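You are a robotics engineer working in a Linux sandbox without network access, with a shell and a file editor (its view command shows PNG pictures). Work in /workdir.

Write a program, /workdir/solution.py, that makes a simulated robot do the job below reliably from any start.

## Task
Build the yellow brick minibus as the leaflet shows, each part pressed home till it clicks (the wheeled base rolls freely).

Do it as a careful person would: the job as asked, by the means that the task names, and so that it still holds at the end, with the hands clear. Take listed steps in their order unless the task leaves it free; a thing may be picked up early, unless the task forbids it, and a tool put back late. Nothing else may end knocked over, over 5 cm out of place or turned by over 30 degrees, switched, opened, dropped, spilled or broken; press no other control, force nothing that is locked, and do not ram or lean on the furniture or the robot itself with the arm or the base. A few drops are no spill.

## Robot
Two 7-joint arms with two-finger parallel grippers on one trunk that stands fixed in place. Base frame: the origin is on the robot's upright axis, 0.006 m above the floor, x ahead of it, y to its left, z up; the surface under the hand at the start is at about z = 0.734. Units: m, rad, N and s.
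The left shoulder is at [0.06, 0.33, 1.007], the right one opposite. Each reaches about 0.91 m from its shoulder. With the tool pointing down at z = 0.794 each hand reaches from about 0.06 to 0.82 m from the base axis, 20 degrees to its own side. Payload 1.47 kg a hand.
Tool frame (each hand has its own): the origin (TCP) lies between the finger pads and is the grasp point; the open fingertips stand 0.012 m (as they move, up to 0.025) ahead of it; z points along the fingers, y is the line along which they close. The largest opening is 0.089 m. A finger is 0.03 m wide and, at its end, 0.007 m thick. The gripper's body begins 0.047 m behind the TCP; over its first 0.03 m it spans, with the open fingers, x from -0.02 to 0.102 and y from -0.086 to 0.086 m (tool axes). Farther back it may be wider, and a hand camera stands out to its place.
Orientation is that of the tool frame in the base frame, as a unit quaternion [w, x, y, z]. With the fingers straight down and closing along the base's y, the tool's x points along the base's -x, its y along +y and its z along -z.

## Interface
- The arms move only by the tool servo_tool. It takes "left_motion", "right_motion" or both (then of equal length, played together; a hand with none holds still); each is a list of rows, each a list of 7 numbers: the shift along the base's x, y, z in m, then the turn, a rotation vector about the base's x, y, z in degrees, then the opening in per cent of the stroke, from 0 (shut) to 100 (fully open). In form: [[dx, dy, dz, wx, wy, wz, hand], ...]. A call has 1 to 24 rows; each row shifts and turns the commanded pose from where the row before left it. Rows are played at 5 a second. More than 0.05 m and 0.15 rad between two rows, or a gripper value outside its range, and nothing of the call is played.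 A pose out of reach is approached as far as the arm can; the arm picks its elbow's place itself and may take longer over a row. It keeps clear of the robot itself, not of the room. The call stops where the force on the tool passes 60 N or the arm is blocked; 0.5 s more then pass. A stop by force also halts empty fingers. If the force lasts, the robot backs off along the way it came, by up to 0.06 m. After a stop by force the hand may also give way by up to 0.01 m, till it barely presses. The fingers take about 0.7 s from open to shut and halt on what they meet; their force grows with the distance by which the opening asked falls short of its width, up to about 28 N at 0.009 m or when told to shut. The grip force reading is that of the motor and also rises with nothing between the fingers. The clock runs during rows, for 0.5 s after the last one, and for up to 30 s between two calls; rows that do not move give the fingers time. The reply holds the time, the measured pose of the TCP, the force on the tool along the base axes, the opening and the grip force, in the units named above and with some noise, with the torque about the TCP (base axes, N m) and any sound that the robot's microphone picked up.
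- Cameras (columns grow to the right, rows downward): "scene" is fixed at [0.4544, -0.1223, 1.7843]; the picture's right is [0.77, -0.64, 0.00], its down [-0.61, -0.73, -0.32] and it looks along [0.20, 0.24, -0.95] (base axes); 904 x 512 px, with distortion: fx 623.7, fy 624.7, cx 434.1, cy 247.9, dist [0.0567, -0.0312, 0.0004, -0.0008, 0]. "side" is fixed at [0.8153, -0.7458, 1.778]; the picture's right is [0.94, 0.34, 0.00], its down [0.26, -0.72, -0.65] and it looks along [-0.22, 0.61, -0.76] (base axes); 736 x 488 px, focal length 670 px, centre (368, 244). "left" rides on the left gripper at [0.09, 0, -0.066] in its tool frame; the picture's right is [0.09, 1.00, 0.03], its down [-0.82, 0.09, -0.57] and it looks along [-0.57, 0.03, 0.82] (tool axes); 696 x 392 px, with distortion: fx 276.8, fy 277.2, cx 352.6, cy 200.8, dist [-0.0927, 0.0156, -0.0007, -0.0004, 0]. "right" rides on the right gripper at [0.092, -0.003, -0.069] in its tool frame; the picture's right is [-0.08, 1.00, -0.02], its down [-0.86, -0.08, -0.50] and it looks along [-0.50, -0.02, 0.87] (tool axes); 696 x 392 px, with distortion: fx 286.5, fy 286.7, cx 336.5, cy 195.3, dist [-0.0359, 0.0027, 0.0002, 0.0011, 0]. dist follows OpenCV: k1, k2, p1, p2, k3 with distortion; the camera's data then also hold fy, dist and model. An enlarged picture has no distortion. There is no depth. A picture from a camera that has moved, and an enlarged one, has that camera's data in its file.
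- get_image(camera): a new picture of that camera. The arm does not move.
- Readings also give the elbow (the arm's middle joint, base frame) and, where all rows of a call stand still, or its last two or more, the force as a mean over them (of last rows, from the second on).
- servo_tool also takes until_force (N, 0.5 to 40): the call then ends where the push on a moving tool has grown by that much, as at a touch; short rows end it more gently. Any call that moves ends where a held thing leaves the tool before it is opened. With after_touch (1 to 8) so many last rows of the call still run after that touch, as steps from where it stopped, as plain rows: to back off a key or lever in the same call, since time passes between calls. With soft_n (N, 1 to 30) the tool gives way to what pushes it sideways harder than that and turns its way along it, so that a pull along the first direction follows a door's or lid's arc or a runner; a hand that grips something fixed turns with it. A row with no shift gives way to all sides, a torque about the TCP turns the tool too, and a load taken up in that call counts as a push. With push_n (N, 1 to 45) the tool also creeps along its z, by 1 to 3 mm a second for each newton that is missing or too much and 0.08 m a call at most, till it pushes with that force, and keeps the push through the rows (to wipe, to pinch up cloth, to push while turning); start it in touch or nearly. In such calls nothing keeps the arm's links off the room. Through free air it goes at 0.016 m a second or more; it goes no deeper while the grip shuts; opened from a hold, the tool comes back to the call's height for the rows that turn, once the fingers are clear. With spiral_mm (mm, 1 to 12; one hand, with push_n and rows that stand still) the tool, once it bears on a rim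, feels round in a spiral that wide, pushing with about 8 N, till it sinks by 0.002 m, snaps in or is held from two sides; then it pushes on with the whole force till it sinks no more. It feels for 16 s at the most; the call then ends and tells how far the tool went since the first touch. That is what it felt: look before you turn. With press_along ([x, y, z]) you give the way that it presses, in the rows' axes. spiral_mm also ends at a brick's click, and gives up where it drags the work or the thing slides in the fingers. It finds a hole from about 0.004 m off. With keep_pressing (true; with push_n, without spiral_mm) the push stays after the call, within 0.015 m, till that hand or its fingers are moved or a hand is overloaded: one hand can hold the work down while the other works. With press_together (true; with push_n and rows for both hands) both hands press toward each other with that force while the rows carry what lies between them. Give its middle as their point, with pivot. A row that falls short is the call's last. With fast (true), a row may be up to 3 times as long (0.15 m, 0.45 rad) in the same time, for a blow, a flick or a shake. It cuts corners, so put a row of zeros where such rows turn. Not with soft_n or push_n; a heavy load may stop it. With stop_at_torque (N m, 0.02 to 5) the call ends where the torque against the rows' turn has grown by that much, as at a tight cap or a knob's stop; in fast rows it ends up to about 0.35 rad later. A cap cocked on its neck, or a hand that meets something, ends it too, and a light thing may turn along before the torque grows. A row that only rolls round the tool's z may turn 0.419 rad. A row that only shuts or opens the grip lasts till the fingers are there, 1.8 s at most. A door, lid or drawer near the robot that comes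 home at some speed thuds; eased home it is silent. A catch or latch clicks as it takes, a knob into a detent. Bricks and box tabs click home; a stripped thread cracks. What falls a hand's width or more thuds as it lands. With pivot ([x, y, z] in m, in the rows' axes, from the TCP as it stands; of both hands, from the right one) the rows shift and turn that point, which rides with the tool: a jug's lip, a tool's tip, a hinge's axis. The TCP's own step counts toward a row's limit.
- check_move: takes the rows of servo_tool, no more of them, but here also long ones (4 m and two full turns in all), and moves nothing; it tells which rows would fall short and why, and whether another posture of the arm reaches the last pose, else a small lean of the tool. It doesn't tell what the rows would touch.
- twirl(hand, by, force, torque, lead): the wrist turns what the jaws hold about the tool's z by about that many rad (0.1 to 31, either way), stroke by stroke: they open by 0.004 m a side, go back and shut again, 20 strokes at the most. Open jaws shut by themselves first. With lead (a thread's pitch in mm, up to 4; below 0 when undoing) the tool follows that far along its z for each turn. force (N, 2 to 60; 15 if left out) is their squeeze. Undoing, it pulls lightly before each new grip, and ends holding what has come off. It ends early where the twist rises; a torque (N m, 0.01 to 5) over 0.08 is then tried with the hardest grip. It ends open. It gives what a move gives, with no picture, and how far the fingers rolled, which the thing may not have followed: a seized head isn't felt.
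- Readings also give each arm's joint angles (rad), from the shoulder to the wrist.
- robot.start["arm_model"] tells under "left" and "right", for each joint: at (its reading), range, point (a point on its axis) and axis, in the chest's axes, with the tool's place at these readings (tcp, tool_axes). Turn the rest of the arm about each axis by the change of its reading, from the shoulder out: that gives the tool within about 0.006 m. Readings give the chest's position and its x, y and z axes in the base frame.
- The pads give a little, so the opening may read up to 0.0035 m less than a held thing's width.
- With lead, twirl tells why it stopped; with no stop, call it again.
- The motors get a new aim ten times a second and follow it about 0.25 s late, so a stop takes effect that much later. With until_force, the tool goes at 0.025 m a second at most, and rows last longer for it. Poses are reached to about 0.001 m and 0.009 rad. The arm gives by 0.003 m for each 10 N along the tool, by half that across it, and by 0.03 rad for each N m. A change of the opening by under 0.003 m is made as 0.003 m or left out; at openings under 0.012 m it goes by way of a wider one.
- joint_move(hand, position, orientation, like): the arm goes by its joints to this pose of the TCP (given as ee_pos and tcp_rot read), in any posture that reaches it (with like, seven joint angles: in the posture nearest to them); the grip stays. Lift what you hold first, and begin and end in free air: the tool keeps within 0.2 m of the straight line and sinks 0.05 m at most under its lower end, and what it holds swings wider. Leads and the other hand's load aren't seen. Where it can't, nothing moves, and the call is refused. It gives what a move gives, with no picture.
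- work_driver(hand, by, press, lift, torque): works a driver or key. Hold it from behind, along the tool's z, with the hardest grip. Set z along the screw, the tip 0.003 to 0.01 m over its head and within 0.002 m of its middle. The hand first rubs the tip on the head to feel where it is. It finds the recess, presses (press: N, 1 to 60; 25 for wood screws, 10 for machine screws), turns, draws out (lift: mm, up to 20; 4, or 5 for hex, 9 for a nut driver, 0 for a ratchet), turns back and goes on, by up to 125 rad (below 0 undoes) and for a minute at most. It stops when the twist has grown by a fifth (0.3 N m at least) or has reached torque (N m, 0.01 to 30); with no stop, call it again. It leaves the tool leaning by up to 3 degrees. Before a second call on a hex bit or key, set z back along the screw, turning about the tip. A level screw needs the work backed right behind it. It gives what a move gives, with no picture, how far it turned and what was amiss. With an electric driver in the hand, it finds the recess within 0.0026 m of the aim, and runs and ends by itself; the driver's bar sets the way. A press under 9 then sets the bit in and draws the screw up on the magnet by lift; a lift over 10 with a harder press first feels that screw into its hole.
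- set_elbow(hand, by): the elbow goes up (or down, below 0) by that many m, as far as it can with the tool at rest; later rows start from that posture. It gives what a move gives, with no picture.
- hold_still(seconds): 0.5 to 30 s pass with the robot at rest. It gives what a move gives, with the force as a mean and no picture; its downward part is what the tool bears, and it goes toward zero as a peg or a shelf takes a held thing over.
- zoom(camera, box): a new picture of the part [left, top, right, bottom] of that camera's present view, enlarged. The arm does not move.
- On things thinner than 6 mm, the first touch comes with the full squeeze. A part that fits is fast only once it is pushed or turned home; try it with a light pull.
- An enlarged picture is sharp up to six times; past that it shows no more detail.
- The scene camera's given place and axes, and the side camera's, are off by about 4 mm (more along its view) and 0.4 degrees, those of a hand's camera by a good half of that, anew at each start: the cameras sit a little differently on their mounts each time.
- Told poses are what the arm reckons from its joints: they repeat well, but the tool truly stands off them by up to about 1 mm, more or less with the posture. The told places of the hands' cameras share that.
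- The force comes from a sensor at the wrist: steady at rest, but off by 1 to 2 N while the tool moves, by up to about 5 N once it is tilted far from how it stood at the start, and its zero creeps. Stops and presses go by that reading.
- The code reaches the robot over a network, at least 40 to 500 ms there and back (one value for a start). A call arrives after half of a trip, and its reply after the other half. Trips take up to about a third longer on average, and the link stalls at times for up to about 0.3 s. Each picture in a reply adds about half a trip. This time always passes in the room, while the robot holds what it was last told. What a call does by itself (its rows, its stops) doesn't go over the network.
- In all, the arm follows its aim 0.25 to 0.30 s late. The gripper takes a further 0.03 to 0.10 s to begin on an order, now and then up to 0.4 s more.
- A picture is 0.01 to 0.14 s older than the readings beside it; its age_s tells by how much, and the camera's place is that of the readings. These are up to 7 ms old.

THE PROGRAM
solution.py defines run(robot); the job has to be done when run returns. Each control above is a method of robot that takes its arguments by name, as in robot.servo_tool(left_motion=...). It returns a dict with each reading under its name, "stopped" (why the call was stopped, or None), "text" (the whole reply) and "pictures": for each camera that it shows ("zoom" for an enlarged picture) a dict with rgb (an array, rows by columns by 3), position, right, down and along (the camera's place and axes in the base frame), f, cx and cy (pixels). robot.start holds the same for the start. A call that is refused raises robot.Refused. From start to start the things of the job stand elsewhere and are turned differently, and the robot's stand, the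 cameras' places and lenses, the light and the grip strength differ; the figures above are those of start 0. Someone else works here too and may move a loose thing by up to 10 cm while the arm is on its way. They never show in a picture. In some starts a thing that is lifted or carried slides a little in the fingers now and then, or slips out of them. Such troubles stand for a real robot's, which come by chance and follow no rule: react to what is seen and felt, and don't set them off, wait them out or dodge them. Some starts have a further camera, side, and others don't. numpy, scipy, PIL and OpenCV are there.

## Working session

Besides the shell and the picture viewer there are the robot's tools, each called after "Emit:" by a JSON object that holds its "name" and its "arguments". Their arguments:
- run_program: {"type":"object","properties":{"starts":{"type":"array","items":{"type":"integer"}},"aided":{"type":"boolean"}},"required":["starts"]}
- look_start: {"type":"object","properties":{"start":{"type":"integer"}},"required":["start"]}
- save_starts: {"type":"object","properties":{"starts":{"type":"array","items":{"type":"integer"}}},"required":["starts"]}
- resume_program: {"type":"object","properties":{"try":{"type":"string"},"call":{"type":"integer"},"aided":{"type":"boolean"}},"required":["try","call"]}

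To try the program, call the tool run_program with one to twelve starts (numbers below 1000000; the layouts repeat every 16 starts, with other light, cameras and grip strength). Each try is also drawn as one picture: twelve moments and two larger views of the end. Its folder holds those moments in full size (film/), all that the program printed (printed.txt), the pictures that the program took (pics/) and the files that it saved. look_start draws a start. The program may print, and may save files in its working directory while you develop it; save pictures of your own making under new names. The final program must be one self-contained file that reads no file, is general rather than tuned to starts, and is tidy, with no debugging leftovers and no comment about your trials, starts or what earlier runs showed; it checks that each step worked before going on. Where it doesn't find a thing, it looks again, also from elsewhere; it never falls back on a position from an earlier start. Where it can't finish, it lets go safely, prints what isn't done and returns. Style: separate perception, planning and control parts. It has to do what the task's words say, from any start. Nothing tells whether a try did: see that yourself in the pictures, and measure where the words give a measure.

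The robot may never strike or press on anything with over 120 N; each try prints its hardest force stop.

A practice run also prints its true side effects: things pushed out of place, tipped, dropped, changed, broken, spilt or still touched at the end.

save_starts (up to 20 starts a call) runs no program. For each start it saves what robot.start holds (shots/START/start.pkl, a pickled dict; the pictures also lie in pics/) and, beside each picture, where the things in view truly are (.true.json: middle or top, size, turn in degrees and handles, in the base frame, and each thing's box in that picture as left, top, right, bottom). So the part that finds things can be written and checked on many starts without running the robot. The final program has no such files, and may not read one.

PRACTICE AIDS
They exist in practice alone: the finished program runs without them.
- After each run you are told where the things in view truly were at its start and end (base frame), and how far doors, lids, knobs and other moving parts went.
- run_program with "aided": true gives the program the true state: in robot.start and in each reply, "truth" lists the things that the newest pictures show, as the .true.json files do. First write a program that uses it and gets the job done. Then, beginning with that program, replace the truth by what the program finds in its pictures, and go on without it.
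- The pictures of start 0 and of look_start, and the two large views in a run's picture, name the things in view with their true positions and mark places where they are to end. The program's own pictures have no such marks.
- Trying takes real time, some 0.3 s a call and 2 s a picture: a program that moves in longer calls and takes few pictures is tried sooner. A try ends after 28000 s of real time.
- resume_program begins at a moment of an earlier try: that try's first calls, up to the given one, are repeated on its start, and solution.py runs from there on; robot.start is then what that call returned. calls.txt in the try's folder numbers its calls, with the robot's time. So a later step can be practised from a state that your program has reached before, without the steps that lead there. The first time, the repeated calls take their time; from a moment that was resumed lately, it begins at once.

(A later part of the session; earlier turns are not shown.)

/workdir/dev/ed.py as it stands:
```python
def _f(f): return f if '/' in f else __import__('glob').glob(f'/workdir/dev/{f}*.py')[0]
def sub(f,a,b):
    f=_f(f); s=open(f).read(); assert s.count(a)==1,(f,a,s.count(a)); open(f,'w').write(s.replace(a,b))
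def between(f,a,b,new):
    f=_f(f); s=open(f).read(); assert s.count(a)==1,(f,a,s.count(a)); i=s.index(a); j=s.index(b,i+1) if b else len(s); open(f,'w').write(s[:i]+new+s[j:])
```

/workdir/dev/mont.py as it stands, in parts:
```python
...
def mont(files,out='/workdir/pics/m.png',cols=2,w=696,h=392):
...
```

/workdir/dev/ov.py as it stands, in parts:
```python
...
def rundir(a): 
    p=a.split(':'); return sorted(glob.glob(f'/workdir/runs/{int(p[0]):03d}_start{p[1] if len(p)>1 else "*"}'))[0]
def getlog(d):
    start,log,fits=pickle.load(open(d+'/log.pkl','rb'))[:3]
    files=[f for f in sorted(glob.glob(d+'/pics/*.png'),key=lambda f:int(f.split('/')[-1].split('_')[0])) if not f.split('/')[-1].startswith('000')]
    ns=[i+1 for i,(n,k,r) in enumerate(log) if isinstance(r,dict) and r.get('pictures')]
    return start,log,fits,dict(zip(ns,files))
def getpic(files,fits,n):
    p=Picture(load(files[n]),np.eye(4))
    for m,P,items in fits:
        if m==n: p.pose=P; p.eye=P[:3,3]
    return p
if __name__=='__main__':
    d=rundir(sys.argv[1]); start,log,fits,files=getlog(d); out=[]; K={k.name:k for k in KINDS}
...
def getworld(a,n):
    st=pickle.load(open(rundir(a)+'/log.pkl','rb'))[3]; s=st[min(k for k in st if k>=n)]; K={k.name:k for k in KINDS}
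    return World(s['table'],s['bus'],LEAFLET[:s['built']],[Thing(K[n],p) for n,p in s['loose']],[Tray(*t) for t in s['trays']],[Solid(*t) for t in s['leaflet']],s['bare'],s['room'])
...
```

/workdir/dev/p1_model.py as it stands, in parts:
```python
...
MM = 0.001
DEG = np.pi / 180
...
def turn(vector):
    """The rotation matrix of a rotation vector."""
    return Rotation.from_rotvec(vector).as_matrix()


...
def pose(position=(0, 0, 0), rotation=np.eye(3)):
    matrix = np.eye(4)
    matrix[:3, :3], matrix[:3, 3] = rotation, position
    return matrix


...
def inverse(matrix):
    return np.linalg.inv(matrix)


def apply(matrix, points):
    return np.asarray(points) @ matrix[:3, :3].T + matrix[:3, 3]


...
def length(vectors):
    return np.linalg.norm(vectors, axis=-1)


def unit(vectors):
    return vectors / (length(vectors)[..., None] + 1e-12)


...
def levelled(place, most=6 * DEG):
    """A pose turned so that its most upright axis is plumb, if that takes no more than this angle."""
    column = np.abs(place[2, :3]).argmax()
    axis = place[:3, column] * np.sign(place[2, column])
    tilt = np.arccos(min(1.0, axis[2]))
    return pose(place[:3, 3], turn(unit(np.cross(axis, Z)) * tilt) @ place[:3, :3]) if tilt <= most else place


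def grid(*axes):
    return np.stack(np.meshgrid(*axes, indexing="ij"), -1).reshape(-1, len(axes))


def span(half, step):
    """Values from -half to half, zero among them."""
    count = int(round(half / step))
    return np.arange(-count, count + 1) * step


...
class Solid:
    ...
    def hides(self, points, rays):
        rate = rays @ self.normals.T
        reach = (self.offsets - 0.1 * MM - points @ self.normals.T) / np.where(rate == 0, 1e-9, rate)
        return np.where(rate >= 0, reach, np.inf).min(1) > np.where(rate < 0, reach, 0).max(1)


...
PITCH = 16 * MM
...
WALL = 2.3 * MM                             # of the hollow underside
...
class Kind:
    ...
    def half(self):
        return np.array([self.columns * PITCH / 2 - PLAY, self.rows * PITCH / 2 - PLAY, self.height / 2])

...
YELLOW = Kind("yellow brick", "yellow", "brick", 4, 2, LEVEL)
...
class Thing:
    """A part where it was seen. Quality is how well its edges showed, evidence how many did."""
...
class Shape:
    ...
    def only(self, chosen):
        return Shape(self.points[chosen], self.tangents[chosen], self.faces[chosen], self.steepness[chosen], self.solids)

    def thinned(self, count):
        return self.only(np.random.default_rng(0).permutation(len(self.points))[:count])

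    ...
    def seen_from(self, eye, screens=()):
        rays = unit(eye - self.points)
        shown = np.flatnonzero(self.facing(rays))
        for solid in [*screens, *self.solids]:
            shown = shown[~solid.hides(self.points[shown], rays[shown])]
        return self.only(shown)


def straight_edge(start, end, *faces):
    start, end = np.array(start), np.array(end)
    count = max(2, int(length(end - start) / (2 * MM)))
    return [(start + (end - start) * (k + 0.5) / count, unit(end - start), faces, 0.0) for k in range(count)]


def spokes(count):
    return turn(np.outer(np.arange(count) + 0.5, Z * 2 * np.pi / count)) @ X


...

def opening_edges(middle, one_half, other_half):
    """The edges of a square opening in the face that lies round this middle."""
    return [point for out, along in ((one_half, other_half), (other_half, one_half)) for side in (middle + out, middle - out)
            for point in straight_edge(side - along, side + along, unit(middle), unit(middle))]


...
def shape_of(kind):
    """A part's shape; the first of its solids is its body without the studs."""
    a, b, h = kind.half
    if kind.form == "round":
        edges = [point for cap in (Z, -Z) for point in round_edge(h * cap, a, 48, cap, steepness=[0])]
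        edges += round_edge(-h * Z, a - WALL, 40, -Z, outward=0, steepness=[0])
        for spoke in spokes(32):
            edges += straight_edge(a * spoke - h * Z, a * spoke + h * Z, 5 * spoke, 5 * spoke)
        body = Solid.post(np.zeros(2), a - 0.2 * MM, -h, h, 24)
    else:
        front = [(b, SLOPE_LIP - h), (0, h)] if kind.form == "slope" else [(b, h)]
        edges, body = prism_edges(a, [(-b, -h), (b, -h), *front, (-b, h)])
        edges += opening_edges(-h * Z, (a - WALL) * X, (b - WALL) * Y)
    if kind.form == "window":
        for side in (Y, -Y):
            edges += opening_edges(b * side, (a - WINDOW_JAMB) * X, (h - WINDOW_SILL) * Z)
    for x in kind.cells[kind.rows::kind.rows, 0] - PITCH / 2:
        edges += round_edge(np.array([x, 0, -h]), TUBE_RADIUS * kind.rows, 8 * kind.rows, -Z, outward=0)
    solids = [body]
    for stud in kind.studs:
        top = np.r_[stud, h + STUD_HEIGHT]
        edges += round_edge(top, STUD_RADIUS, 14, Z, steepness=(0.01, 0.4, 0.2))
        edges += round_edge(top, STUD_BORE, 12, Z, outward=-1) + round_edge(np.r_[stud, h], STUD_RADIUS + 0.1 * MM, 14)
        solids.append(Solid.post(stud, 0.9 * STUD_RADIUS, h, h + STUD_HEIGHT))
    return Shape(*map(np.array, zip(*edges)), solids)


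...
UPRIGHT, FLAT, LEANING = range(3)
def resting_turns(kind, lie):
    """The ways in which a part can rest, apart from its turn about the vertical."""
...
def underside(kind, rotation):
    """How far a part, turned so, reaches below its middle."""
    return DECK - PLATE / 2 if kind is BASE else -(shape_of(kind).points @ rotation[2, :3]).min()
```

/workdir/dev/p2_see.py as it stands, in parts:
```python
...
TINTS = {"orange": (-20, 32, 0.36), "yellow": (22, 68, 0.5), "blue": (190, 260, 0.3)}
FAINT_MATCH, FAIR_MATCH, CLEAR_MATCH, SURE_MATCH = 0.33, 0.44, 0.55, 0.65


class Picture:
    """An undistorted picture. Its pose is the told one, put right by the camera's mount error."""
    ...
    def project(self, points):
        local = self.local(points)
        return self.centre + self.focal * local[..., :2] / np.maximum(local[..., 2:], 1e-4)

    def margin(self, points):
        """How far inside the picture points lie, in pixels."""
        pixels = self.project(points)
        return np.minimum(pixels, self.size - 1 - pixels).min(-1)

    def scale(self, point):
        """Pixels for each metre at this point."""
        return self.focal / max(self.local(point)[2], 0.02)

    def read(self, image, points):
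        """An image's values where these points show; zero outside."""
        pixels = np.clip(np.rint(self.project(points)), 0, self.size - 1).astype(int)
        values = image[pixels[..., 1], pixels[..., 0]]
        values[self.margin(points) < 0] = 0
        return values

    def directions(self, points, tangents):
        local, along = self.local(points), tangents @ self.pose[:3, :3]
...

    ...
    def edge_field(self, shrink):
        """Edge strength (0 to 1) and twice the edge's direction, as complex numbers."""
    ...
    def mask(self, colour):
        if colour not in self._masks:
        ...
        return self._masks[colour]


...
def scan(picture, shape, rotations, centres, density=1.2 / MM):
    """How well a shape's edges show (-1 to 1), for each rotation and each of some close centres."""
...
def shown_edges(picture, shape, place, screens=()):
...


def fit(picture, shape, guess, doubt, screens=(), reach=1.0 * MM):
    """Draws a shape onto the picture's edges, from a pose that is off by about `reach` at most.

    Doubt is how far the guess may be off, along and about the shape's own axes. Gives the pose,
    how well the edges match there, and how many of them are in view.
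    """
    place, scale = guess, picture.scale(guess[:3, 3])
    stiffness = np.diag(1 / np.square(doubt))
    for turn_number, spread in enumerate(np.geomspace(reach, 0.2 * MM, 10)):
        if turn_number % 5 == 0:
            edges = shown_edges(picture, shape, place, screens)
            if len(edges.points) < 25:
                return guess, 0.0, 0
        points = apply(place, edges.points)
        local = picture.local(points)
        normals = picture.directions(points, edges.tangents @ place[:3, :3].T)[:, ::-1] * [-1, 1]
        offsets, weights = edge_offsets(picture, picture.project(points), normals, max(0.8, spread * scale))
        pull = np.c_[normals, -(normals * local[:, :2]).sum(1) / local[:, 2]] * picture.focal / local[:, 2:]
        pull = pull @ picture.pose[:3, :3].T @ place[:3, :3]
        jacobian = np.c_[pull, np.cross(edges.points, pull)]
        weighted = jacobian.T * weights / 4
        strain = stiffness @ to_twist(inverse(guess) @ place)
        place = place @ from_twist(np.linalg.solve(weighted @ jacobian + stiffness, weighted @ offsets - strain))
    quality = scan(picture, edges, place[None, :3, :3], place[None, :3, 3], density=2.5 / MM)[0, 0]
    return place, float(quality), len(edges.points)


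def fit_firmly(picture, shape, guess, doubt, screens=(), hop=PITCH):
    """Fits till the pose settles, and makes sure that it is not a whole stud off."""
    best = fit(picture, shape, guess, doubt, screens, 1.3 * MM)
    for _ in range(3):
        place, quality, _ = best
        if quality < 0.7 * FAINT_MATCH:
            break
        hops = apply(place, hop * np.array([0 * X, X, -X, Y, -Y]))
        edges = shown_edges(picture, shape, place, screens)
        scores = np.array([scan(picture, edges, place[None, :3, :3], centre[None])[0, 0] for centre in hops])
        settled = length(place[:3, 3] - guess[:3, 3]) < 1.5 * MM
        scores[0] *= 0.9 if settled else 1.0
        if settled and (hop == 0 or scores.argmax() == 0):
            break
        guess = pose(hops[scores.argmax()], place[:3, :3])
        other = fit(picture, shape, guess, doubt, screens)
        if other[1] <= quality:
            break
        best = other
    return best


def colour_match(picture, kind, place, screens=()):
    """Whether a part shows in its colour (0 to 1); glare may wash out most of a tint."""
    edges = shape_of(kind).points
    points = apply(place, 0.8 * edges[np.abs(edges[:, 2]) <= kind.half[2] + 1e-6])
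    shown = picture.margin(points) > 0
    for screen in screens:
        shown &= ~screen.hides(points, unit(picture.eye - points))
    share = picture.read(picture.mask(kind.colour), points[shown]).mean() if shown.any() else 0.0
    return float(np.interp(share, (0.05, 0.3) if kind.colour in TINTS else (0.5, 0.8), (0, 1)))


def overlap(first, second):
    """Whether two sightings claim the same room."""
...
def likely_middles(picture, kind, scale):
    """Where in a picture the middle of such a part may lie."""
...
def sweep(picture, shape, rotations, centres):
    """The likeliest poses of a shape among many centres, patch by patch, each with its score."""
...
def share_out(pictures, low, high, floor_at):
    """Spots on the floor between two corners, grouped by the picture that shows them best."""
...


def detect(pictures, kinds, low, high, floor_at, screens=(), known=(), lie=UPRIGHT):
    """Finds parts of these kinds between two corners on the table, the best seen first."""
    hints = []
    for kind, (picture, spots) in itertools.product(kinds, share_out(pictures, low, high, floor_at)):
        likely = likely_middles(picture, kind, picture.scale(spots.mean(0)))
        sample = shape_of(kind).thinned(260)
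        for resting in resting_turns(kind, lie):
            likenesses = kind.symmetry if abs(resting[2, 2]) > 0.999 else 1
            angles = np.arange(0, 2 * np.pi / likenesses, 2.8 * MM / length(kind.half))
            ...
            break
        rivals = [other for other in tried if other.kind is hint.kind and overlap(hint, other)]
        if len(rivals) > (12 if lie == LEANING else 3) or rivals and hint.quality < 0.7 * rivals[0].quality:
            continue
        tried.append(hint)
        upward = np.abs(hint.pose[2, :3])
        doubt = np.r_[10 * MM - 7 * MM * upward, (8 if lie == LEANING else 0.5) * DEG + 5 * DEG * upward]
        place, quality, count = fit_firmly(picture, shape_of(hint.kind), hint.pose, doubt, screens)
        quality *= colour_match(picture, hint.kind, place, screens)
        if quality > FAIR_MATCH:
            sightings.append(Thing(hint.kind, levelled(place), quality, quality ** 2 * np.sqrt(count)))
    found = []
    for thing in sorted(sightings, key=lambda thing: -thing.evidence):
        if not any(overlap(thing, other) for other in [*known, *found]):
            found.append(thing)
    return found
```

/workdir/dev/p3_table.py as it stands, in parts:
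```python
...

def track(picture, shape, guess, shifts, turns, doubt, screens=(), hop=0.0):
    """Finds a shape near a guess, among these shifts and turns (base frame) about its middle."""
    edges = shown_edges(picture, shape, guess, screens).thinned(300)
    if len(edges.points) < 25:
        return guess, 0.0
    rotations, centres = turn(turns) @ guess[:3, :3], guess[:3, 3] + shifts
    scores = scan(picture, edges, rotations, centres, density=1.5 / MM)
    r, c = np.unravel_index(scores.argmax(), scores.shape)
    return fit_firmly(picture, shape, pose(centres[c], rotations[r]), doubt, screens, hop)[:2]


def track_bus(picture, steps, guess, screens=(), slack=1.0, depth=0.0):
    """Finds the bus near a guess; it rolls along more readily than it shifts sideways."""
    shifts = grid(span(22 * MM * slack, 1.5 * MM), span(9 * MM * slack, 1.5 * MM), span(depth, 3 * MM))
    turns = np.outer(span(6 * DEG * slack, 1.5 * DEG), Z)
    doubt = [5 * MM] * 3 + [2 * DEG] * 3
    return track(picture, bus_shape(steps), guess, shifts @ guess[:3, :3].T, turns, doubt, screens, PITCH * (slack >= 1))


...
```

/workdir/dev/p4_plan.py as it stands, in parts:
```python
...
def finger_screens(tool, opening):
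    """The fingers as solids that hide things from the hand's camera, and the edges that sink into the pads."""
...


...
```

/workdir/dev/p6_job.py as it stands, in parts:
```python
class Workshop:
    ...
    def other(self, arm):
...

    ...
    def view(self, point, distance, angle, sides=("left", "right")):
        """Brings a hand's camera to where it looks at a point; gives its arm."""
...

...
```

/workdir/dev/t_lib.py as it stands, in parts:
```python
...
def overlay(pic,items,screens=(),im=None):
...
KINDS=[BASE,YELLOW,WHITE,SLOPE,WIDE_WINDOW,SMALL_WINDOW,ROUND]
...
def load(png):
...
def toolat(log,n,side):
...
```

```bash
cd /workdir/dev && cat > t30.py <<'EOF'
from ov import *
K={k.name:k for k in KINDS}
def metrics(p,kind,T,screens):
    sh=shape_of(kind); e=shown_edges(p,sh,T,screens); all_=sh.seen_from(apply(inverse(T),p.eye))
    pts=apply(T,e.points); shrink=min(1.0,2**(np.round(2*np.log2(2.5/MM/p.scale(T[:3,3])))/2))
    F=p.edge_field(shrink); uv=np.clip((shrink*(p.project(pts)+.5)).astype(int),0,np.array(F.shape[::-1])-1)
    d=p.directions(pts,e.tangents@T[:3,:3].T); s=(F[uv[:,1],uv[:,0]]*(d[:,0]-1j*d[:,1])**2).real
    A=(d.T*s)@d; B=d.T@d; ev=np.linalg.eigvals(np.linalg.solve(B,A)).real
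    c=p.project(pts); c=c-c.mean(0); halves=[s[(c@[np.cos(a),np.sin(a)])>0].mean() for a in np.arange(8)*np.pi/4]
    edges=sh.points; P=apply(T,0.8*edges[np.abs(edges[:,2])<=kind.half[2]+1e-6]); shown=p.margin(P)>0
    for sc in screens: shown&=~sc.hides(P,unit(p.eye-P))
    share=p.read(p.mask(kind.colour),P[shown]).mean() if shown.any() else 0
    return ev.min(),min(halves),len(pts)/len(all_.points),share
if __name__=='__main__':
  rows=[]
  for d in sorted(glob.glob('/workdir/runs/029_start*')):
    start,log,fits,files=getlog(d); seen=set()
    ids={}
    for m,P,items in fits:
        for k,T,q in items:
            if isinstance(k,str) and T[2,2]<.98: ids.setdefault((k,round(q,6),T.tobytes()),[]).append((m,P,T,q))
    for (k,_,_),L in ids.items():
        best=None
        for m,P,T,q in L:
            if m not in files: continue
            c=log[m-1][2]['pictures']['zoom']; loc=apply(inverse(P),T[:3,3]); u=loc[:2]/loc[2]*c['f']+[c['cx'],c['cy']]
            cam=log[m-1][1]['camera']; size=np.array([904,512] if cam=='scene' else [696,392]); mg=np.minimum(u,size-u).min()
            if best is None or mg>best[0]: best=(mg,m,P,T,q,cam)
        if not best or best[4]<.44: continue
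        mg,m,P,T,q,cam=best
        scr=[] 
        if cam!='scene':
            tool,w=toolat(log,m,cam)
            if w<.08: continue
            scr=finger_screens(tool,w)
        p=Picture(load(files[m]),np.eye(4)); p.pose=P; p.eye=P[:3,3]
        M=metrics(p,K[k],T,scr); u=p.project(T[:3,3]); r=int(max(50,.055*p.scale(T[:3,3])))
        im=cv2.resize(cv2.getRectSubPix(overlay(p,[(shape_of(K[k]),T,'')],scr),(2*r,2*r),tuple(map(float,u))),(130,130))
        rows.append(dict(id=f"{d[-2:]}:{m}",cam=cam,kind=k,q=q,M=M,im=im,T=T))
  pickle.dump(rows,open('/tmp/t30.pkl','wb')); print(len(rows))
EOF
time python3 t30.py
```

```text
760
real	0m58.459s
user	0m53.692s
sys	0m5.041s
```

```bash
cd /workdir/dev && cat > t31.py <<'EOF'
from ov import *
R=pickle.load(open('/tmp/t30.pkl','rb'))
for r in R: r['w']=min(r['M'][0],r['M'][1])
print(sum(r['q']>.55 for r in R), np.histogram([r['w'] for r in R],np.arange(-.2,.9,.05))[0])
sel=eval(sys.argv[1])
ims=[]
for r in sel[:84]:
    im=r['im'].copy(); 
    for k,t in enumerate([f"{r['id']} {r['cam'][0]} {r['kind'][:3]}",f"q{r['q']:.2f} d{r['M'][0]:.2f}",f"h{r['M'][1]:.2f} v{r['M'][2]:.1f} c{r['M'][3]:.1f}"]): cv2.putText(im,t,(1,[10,114,126][k]),0,.38,(0,255,255),1)
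    ims.append(im)
mont(ims,cols=12,w=130,h=130)
EOF
python3 t31.py "sorted(R,key=lambda r:-r['w'])"
```

```text
261 [ 35 127 179 140  56  34  29  12  18   8  26  23  27   9   9   6   3   1   2   8   0]
```

View /workdir/pics/m.png

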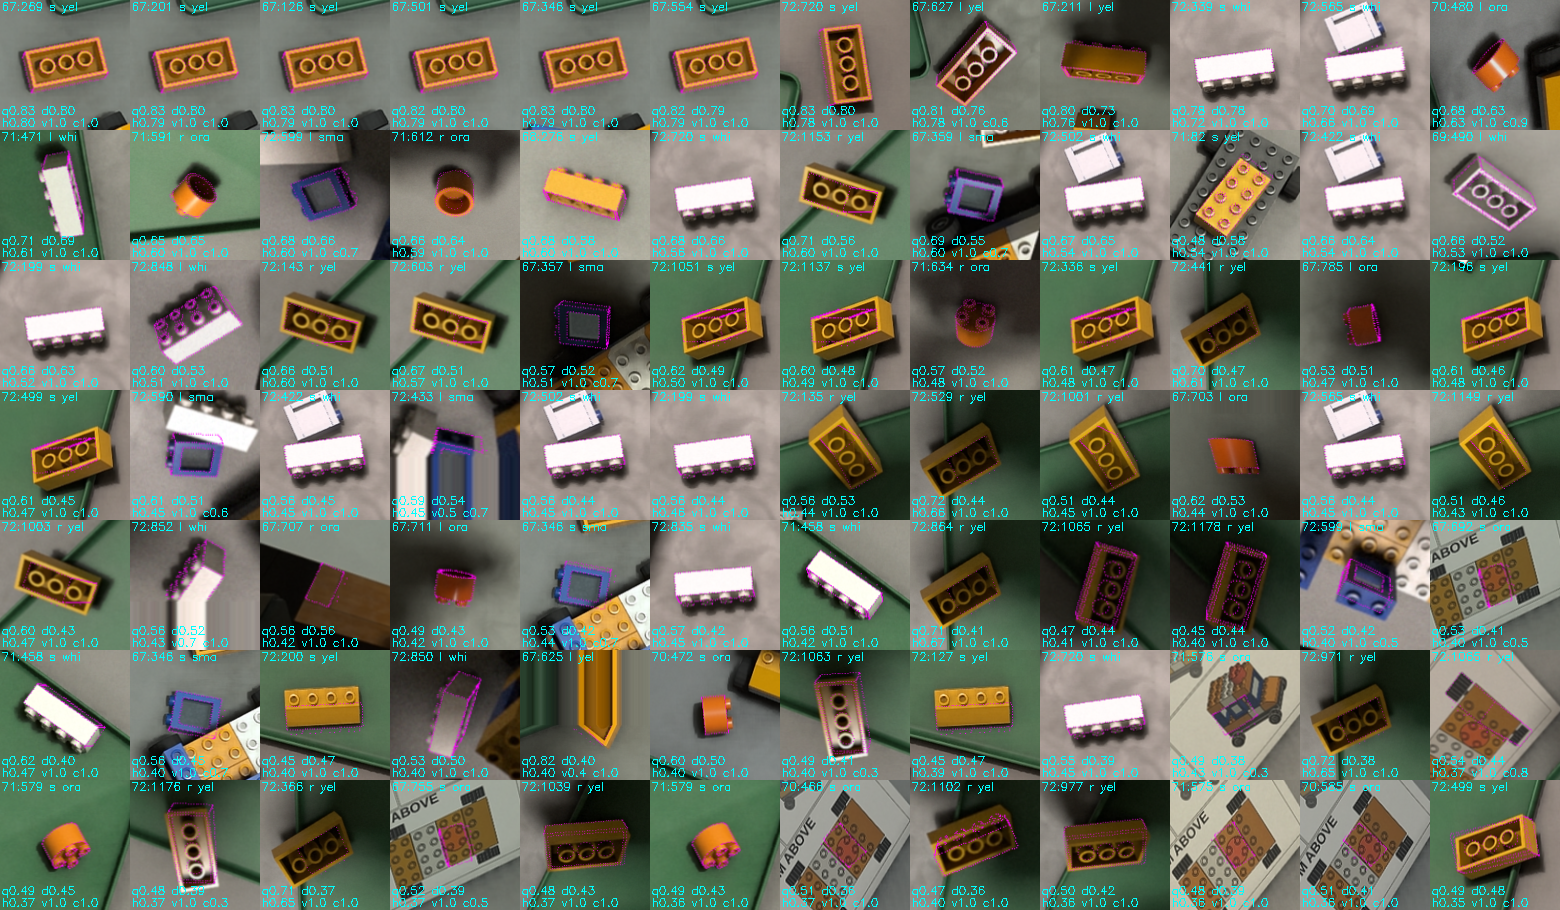

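```bash
cd /workdir/dev && python3 t31.py "sorted(R,key=lambda r:-r['w'])[84:]"
```

```text
261 [ 35 127 179 140  56  34  29  12  18   8  26  23  27   9   9   6   3   1   2   8   0]
```

View /workdir/pics/m.png

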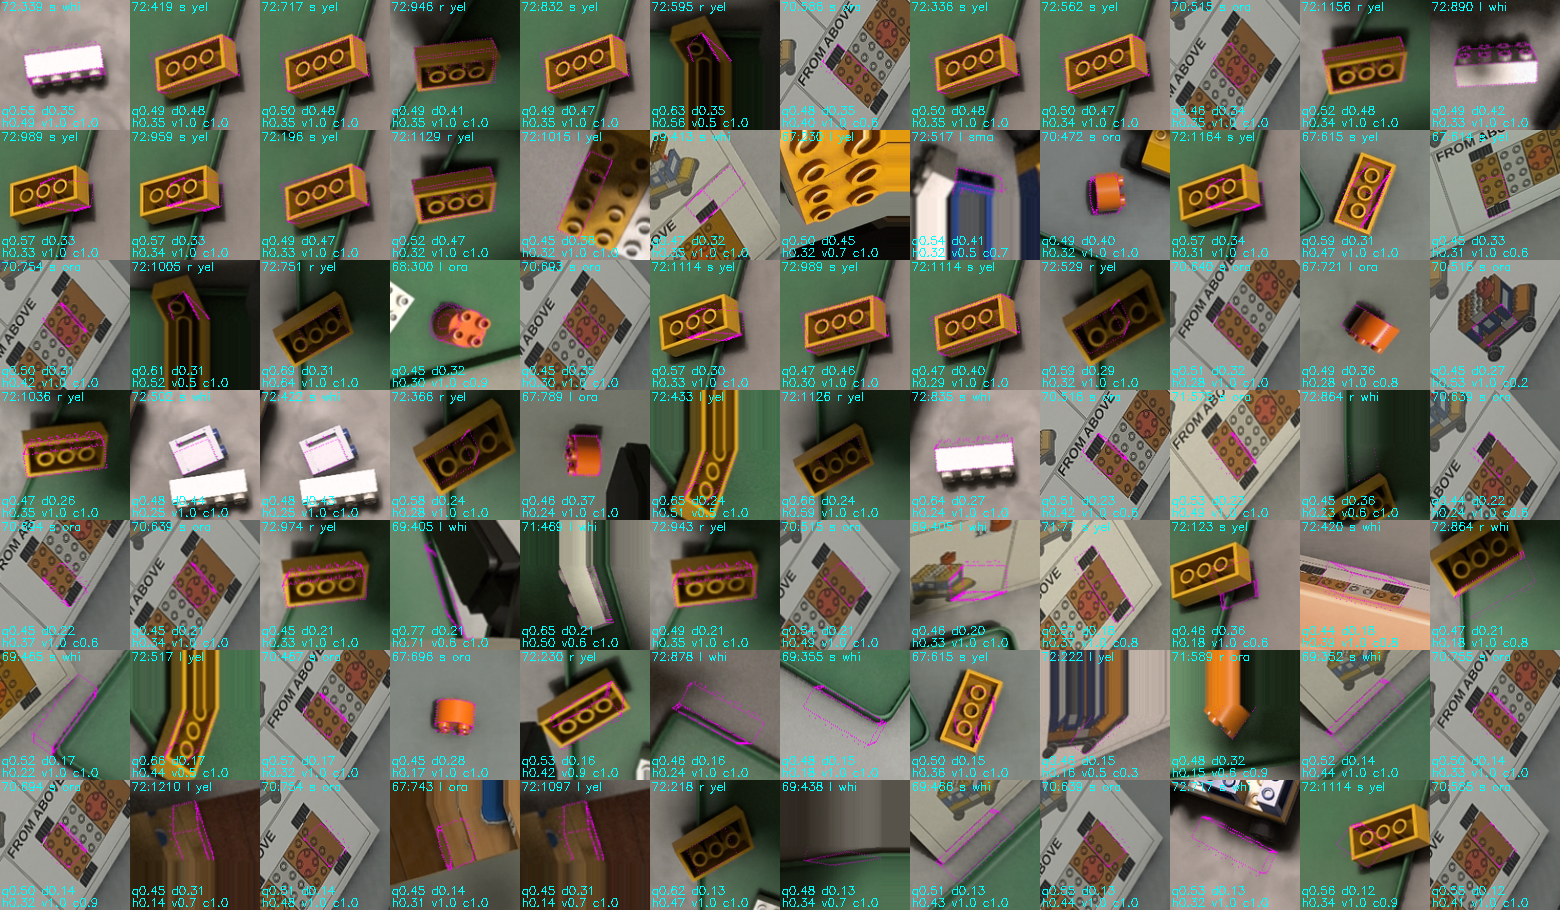

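```bash
cd /workdir/dev && cp -r /workdir/dev /tmp/dev_029 && python3 - <<'EOF'
from ed import *
# underside opening only counts when looked into
sub('p1','''def straight_edge(start, end, *faces):
    start, end = np.array(start), np.array(end)
    count = max(2, int(length(end - start) / (2 * MM)))
    return [(start + (end - start) * (k + 0.5) / count, unit(end - start), faces, 0.0) for k in range(count)]''',
'''def straight_edge(start, end, *faces, steepness=0.0):
    start, end = np.array(start), np.array(end)
    count = max(2, int(length(end - start) / (2 * MM)))
    return [(start + (end - start) * (k + 0.5) / count, unit(end - start), faces, steepness) for k in range(count)]''')
sub('p1','''def opening_edges(middle, one_half, other_half):''','''def opening_edges(middle, one_half, other_half, steepness=0.0):''')
sub('p1','''side + along, unit(middle), unit(middle))]''','''side + along, unit(middle), unit(middle), steepness=steepness)]''')
sub('p1','''(a - WALL) * X, (b - WALL) * Y)''','''(a - WALL) * X, (b - WALL) * Y, steepness=0.3)''')
sub('p1','''40, -Z, outward=0, steepness=[0])''','''40, -Z, outward=0, steepness=[0.3])''')
sub('p2','''def colour_match(''','''def weakest_match(picture, shape, place, screens=()):
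    """How well a shape matches in its worst half or direction; a mere line on the table fails in one."""
    edges = shown_edges(picture, shape, place, screens)
    if len(edges.points) < 25:
        return 0.0
    points = apply(place, edges.points)
    pixels, ways = picture.project(points), picture.directions(points, edges.tangents @ place[:3, :3].T)
    groups = [group for way in spokes(8)[:, :2] for group in ((pixels - pixels.mean(0)) @ way > 0, np.abs(ways @ way) > 0.7)]
    return min(float(scan(picture, edges.only(group), place[None, :3, :3], place[None, :3, 3], density=2.5 / MM)[0, 0])
               for group in groups if group.any())


def colour_match(''')
sub('p2','''        quality *= colour_match(picture, hint.kind, place, screens)
''','''        quality = min(quality, weakest_match(picture, shape_of(hint.kind), place, screens) + UNEVENNESS)
        quality *= colour_match(picture, hint.kind, place, screens)
''')
sub('p2','''0.33, 0.44, 0.55, 0.65
''','''0.33, 0.44, 0.55, 0.65
UNEVENNESS = 0.2                            # by which a part's worst half may fall short of the whole
''')
EOF
cat > t32.py <<'EOF'
from ov import *
from multiprocessing import Pool
K={k.name:k for k in KINDS}
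def one(d):
    start,log,fits,files=getlog(d); out=[]; ids={}
    for m,P,items in fits:
        for k,T,q in items:
            if isinstance(k,str) and T[2,2]>.98 and len(items)>1 and m in files and q>.44:
                c=log[m-1][2]['pictures']['zoom']; loc=apply(inverse(P),T[:3,3]); u=loc[:2]/loc[2]*c['f']+[c['cx'],c['cy']]
                cam=log[m-1][1]['camera']; size=np.array([904,512] if cam=='scene' else [696,392]); mg=np.minimum(u,size-u).min()
                ids.setdefault((k,T.tobytes()),[]).append((mg,m,P,T,q,cam))
    for (k,_),L in ids.items():
        mg,m,P,T,q,cam=max(L,key=lambda x:x[0])
        if mg<40: continue
        scr=[] if cam=='scene' else finger_screens(*toolat(log,m,cam))
        p=Picture(load(files[m]),np.eye(4)); p.pose=P; p.eye=P[:3,3]
        out.append((d[-2:],m,cam,k,round(q,2),round(weakest_match(p,shape_of(K[k]),T,scr),2)))
    return out
with Pool(2) as p: R=sum(p.map(one,sorted(glob.glob('/workdir/runs/02[78]_start*'))),[])
for cam in (1,0):
    D=np.array([r[4]-r[5] for r in R if (r[2]=='scene')==cam]); print(len(D),np.percentile(D,[50,90,99,100]))
print([r for r in R if r[5]<.3])
EOF
time python3 t32.py
```

```text
437 [0.06 0.1  0.55 0.56]
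149 [0.06  0.12  0.212 0.31 ]
[('54', 11, 'scene', 'orange round brick', 0.76, 0.23), ('54', 63, 'scene', 'orange round brick', 0.77, 0.22), ('54', 79, 'scene', 'orange round brick', 0.77, 0.22), ('54', 319, 'scene', 'orange round brick', 0.77, 0.22), ('54', 378, 'scene', 'orange round brick', 0.77, 0.21), ('54', 420, 'scene', 'orange round brick', 0.77, 0.22), ('54', 443, 'scene', 'orange round brick', 0.76, 0.23), ('54', 504, 'scene', 'orange round brick', 0.77, 0.22), ('54', 537, 'scene', 'orange round brick', 0.77, 0.22), ('56', 7, 'scene', 'orange round brick', 0.7, 0.19), ('56', 62, 'scene', 'orange round brick', 0.71, 0.2), ('64', 91, 'left', 'small window', 0.45, 0.2)]
real	0m21.579s
user	0m37.532s
sys	0m3.979s
```

```bash
cd /workdir/dev && python3 - <<'EOF'
from ed import *
sub('p2','''    edges = shown_edges(picture, shape, place, screens)
    if len(edges.points) < 25:
        return 0.0
''','''    edges = shown_edges(picture, shape, place, screens)
    edges = edges.only(np.abs(edges.tangents @ unit(apply(inverse(place), picture.eye))) < 0.95)
    if len(edges.points) < 25:
        return 0.0
''')
EOF
python3 t32.py
cat > t33.py <<'EOF'
from ov import *
from multiprocessing import Pool
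d=rundir('29:72'); start,log,fits,files=getlog(d); w=getworld('29:72',700)
c=[T for m,P,it in fits if m==1065 for k,T,q in it if k=='yellow brick'][0][:3,3]
def one(m):
    p=getpic(files,fits,m); cam=log[m-1][1]['camera']; scr=[] if cam=='scene' else finger_screens(*toolat(log,m,cam)); o=[]
    for lie in (FLAT,LEANING):
        t=time.time(); f=detect([p],[YELLOW],c[:2]-.05,c[:2]+.05,w.floor_at,scr,lie=lie)
        print(m,cam,lie,[(round(x.quality,2),(x.position*1000).round(),x.pose[2,:3].round(2)) for x in f[:2]],round(time.time()-t,1))
        u=p.project(c); r=int(.06*p.scale(c)); o.append(cv2.resize(cv2.getRectSubPix(overlay(p,f[:1],scr),(2*r,2*r),tuple(map(float,u))),(190,190)))
    return o
with Pool(2) as P: R=P.map(one,[1051,1065,1153,143,441,135,1176,1039,1102,946,751,230])
mont(sum(R,[]),cols=8,w=190,h=190)
EOF
python3 t33.py
```

```text
437 [0.05 0.09 0.12 0.13]
149 [0.06  0.12  0.212 0.31 ]
[('64', 91, 'left', 'small window', 0.45, 0.2)]
1153 right 1 [(0.71, array([ 694., -138.,  776.]), array([ 1., -0.,  0.]))] 1.4
1153 right 2 [(0.66, array([ 702., -148.,  777.]), array([0.96, 0.29, 0.02]))] 13.3
143 right 1 [(0.68, array([ 696., -134.,  773.]), array([ 1., -0.,  0.]))] 0.7
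143 right 2 [(0.52, array([ 697., -126.,  760.]), array([-0.26,  0.95, -0.19]))] 11.1
441 right 1 [(0.51, array([ 693., -130.,  743.]), array([-0.,  1., -0.]))] 1.8
441 right 2 [(0.63, array([ 696., -134.,  777.]), array([ 0.96, -0.29,  0.06]))] 10.6
135 right 1 [(0.56, array([ 690., -129.,  771.]), array([ 1.,  0., -0.]))] 0.7
135 right 2 [(0.49, array([ 694., -125.,  773.]), array([0.86, 0.51, 0.11]))] 13.8
1102 right 1 [(0.47, array([ 684., -137.,  754.]), array([-0.,  1., -0.]))] 2.0
1102 right 2 [(0.83, array([ 690., -132.,  761.]), array([ 0.23,  0.28, -0.93]))] 10.4
946 right 1 [(0.49, array([ 692., -130.,  757.]), array([ 0.,  0., -1.]))] 2.0
946 right 2 [(0.62, array([ 679., -138.,  750.]), array([ 0.16,  0.84, -0.52]))] 10.2
1051 scene 1 [(0.47, array([ 690., -135.,  753.]), array([ 0.,  0., -1.]))] 5.0
1051 scene 2 [(0.61, array([ 692., -132.,  774.]), array([0.97, 0.03, 0.25]))] 10.5
1065 right 1 [(0.49, array([ 690., -132.,  755.]), array([ 0.,  0., -1.]))] 2.2
1065 right 2 [(0.78, array([ 689., -132.,  762.]), array([-0.22, -0.3 , -0.93]))] 11.6
1176 right 1 [(0.49, array([ 687., -128.,  750.]), array([ 0., -0., -1.]))] 1.6
1176 right 2 [(0.64, array([ 689., -128.,  760.]), array([ 0.06, -0.28, -0.96]))] 8.4
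1039 right 1 [] 2.6
1039 right 2 [(0.75, array([ 680., -140.,  744.]), array([-0.07,  0.94,  0.33])), (0.47, array([ 696., -120.,  777.]), array([ 0.94,  0.13, -0.3 ]))] 14.4
751 right 1 [(0.47, array([ 693., -130.,  758.]), array([-0.,  1.,  0.]))] 1.9
751 right 2 [(0.63, array([ 696., -134.,  777.]), array([ 0.95, -0.29,  0.06]))] 9.8
230 right 1 [] 2.0
230 right 2 [(0.64, array([ 695., -136.,  774.]), array([ 0.95, -0.01, -0.31]))] 9.2
```

View /workdir/pics/m.png

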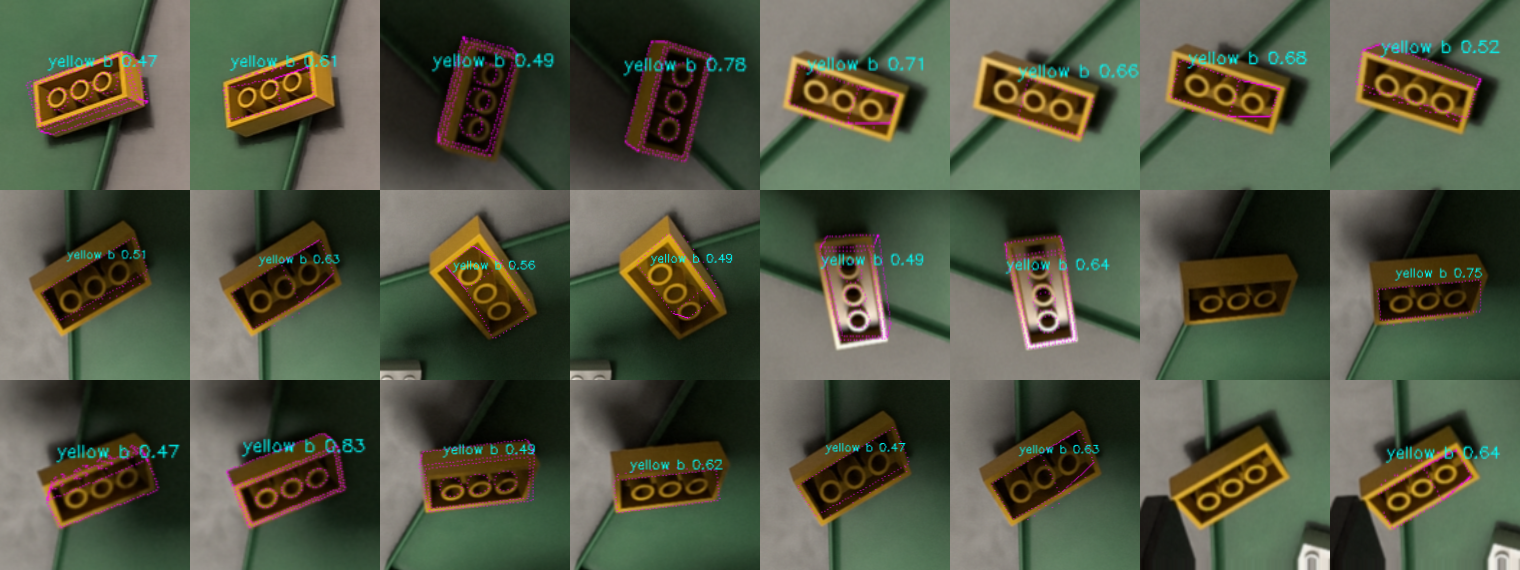

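```bash
cd /workdir/dev && python3 - <<'EOF'
from ed import *
s=open('p3_table.py').read(); i=s.index('def track(picture'); j=s.index('def track_bus'); tr=s[i:j]; open('p3_table.py','w').write(s[:i]+s[j:])
sub('p2','def weakest_match(',tr+'def weakest_match(')
between('p2','def detect(',None,'''def examine(picture, hint, screens, lie):
    """Fits a part to the picture from a hint and rates it. A part seldom comes to stand on its end."""
    shape, upward = shape_of(hint.kind), np.abs(hint.pose[2, :3])
    doubt = np.r_[10 * MM - 7 * MM * upward, (8 if lie == LEANING else 0.5) * DEG + 5 * DEG * upward]
    if lie == LEANING:
        shifts, tilts = span(4 * MM, 2 * MM), span(16 * DEG, 8 * DEG)
        place, quality = track(picture, shape, hint.pose, grid(shifts, shifts, [0]),
                               grid(tilts, tilts, span(8 * DEG, 4 * DEG)), doubt, screens, PITCH)
    else:
        place, quality = fit_firmly(picture, shape, hint.pose, doubt, screens)
    if quality > FAIR_MATCH:
        quality = min(quality, weakest_match(picture, shape, place, screens) + UNEVENNESS)
        quality *= colour_match(picture, hint.kind, place, screens)
        quality -= 0.12 * (underside(hint.kind, place) > 0.03)
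    count = len(shown_edges(picture, shape, place, screens).points)
    return Thing(hint.kind, levelled(place), quality, quality ** 2 * np.sqrt(count))


def detect(pictures, kinds, low, high, floor_at, screens=(), known=(), lie=UPRIGHT):
    """Finds parts of these kinds between two corners on the table, the best seen first."""
    hints = []
    for kind, (picture, spots) in itertools.product(kinds, share_out(pictures, low, high, floor_at)):
        likely = likely_middles(picture, kind, picture.scale(spots.mean(0)))
        sample = shape_of(kind).thinned(260)
        for resting in resting_turns(kind, lie):
            likenesses = kind.symmetry if abs(resting[2, 2]) > 0.999 else 1
            angles = np.arange(0, 2 * np.pi / likenesses, 2.8 * MM / length(kind.half))
            centres = spots + Z * underside(kind, resting)
            hints += [(Thing(kind, *hint), picture) for hint in
                      sweep(picture, sample, turn(np.outer(angles, Z)) @ resting, centres[picture.read(likely, centres)])]
    sightings, tried = [], []
    for hint, picture in sorted(hints, key=lambda pair: -pair[0].quality):
        if hint.quality < FAINT_MATCH / 2:
            break
        rivals = [other for other in tried if other.kind is hint.kind
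                  and abs(other.pose[2, 2] - hint.pose[2, 2]) < 0.35 and overlap(hint, other)]
        if len(rivals) < (7 if lie == LEANING else 4) and not (rivals and hint.quality < 0.7 * rivals[0].quality):
            tried.append(hint)
            sightings.append(examine(picture, hint, screens, lie))
    found = []
    for thing in sorted(sightings, key=lambda thing: -thing.evidence):
        if thing.quality > FAIR_MATCH and not any(overlap(thing, other) for other in [*known, *found]):
            found.append(thing)
    return found


''')
sub('p2','''Gives the pose,
    how well the edges match there, and how many of them are in view.''','''Gives the pose
    and how well the edges match there.''')
sub('p2','return guess, 0.0, 0\n','return guess, 0.0\n')
sub('p2','return place, float(quality), len(edges.points)','return place, float(quality)')
sub('p2','place, quality, _ = best','place, quality = best')
sub('p2','doubt, screens, hop)[:2]','doubt, screens, hop)')
EOF
grep -n "fit(\|fit_firmly(" p*.py; python3 t33.py
```

```text
p2_see.py:140:def fit(picture, shape, guess, doubt, screens=(), reach=1.0 * MM):
p2_see.py:167:def fit_firmly(picture, shape, guess, doubt, screens=(), hop=PITCH):
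p2_see.py:169:    best = fit(picture, shape, guess, doubt, screens, 1.3 * MM)
p2_see.py:182:        other = fit(picture, shape, guess, doubt, screens)
p2_see.py:197:    return fit_firmly(picture, shape, pose(centres[c], rotations[r]), doubt, screens, hop)
p2_see.py:280:        place, quality = fit_firmly(picture, shape, hint.pose, doubt, screens)
p3_table.py:172:    def misfit(values):
1051 scene 1 [(np.float64(0.47), array([ 690., -135.,  753.]), array([ 0.,  0., -1.]))] 12.7
1051 scene 2 [(np.float64(0.87), array([ 691., -133.,  757.]), array([ 0.23,  0.27, -0.94]))] 21.6
1065 right 1 [(np.float64(0.49), array([ 690., -132.,  755.]), array([ 0.,  0., -1.]))] 8.9
1065 right 2 [(np.float64(0.79), array([ 689., -131.,  761.]), array([-0.24, -0.37, -0.9 ]))] 18.3
1176 right 1 [(np.float64(0.49), array([ 687., -128.,  750.]), array([ 0., -0., -1.]))] 1.2
1176 right 2 [(np.float64(0.79), array([ 689., -130.,  761.]), array([-0.23, -0.27, -0.94]))] 23.1
1039 right 1 [] 2.1
1039 right 2 [(np.float64(0.79), array([ 690., -130.,  761.]), array([-0.2 , -0.32, -0.93]))] 18.9
1102 right 1 [(np.float64(0.59), array([ 686., -136.,  754.]), array([-0.,  0., -1.]))] 9.3
1102 right 2 [(np.float64(0.83), array([ 689., -132.,  761.]), array([-0.22, -0.28, -0.93]))] 29.7
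946 right 1 [(np.float64(0.49), array([ 692., -130.,  757.]), array([ 0.,  0., -1.]))] 2.1
946 right 2 [(np.float64(0.79), array([ 693., -129.,  762.]), array([-0.21, -0.33, -0.92]))] 16.5
1153 right 1 [(np.float64(0.54), array([ 682., -129.,  745.]), array([ 0., -0., -1.]))] 1.7
1153 right 2 [(np.float64(0.86), array([ 689., -132.,  761.]), array([-0.22, -0.28, -0.93]))] 25.8
143 right 1 [(np.float64(0.58), array([ 686., -127.,  750.]), array([ 0.,  0., -1.]))] 8.4
143 right 2 [(np.float64(0.86), array([ 692., -129.,  760.]), array([-0.21, -0.33, -0.92]))] 24.9
441 right 1 [(np.float64(0.51), array([ 688., -130.,  754.]), array([-0., -0., -1.]))] 1.9
441 right 2 [(np.float64(0.8), array([ 693., -129.,  760.]), array([-0.2 , -0.35, -0.92]))] 26.0
135 right 1 [(np.float64(0.44), array([ 690., -129.,  771.]), array([ 1.,  0., -0.]))] 3.0
135 right 2 [(np.float64(0.84), array([ 693., -128.,  762.]), array([ 0.2 ,  0.34, -0.92]))] 24.9
751 right 1 [(np.float64(0.5), array([ 688., -131.,  754.]), array([-0., -0., -1.]))] 2.2
751 right 2 [(np.float64(0.79), array([ 693., -129.,  761.]), array([-0.19, -0.35, -0.92]))] 30.4
230 right 1 [(np.float64(0.45), array([ 685., -130.,  753.]), array([ 0.,  0., -1.]))] 2.3
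230 right 2 [(np.float64(0.87), array([ 692., -129.,  761.]), array([-0.2 , -0.33, -0.92]))] 14.3
```

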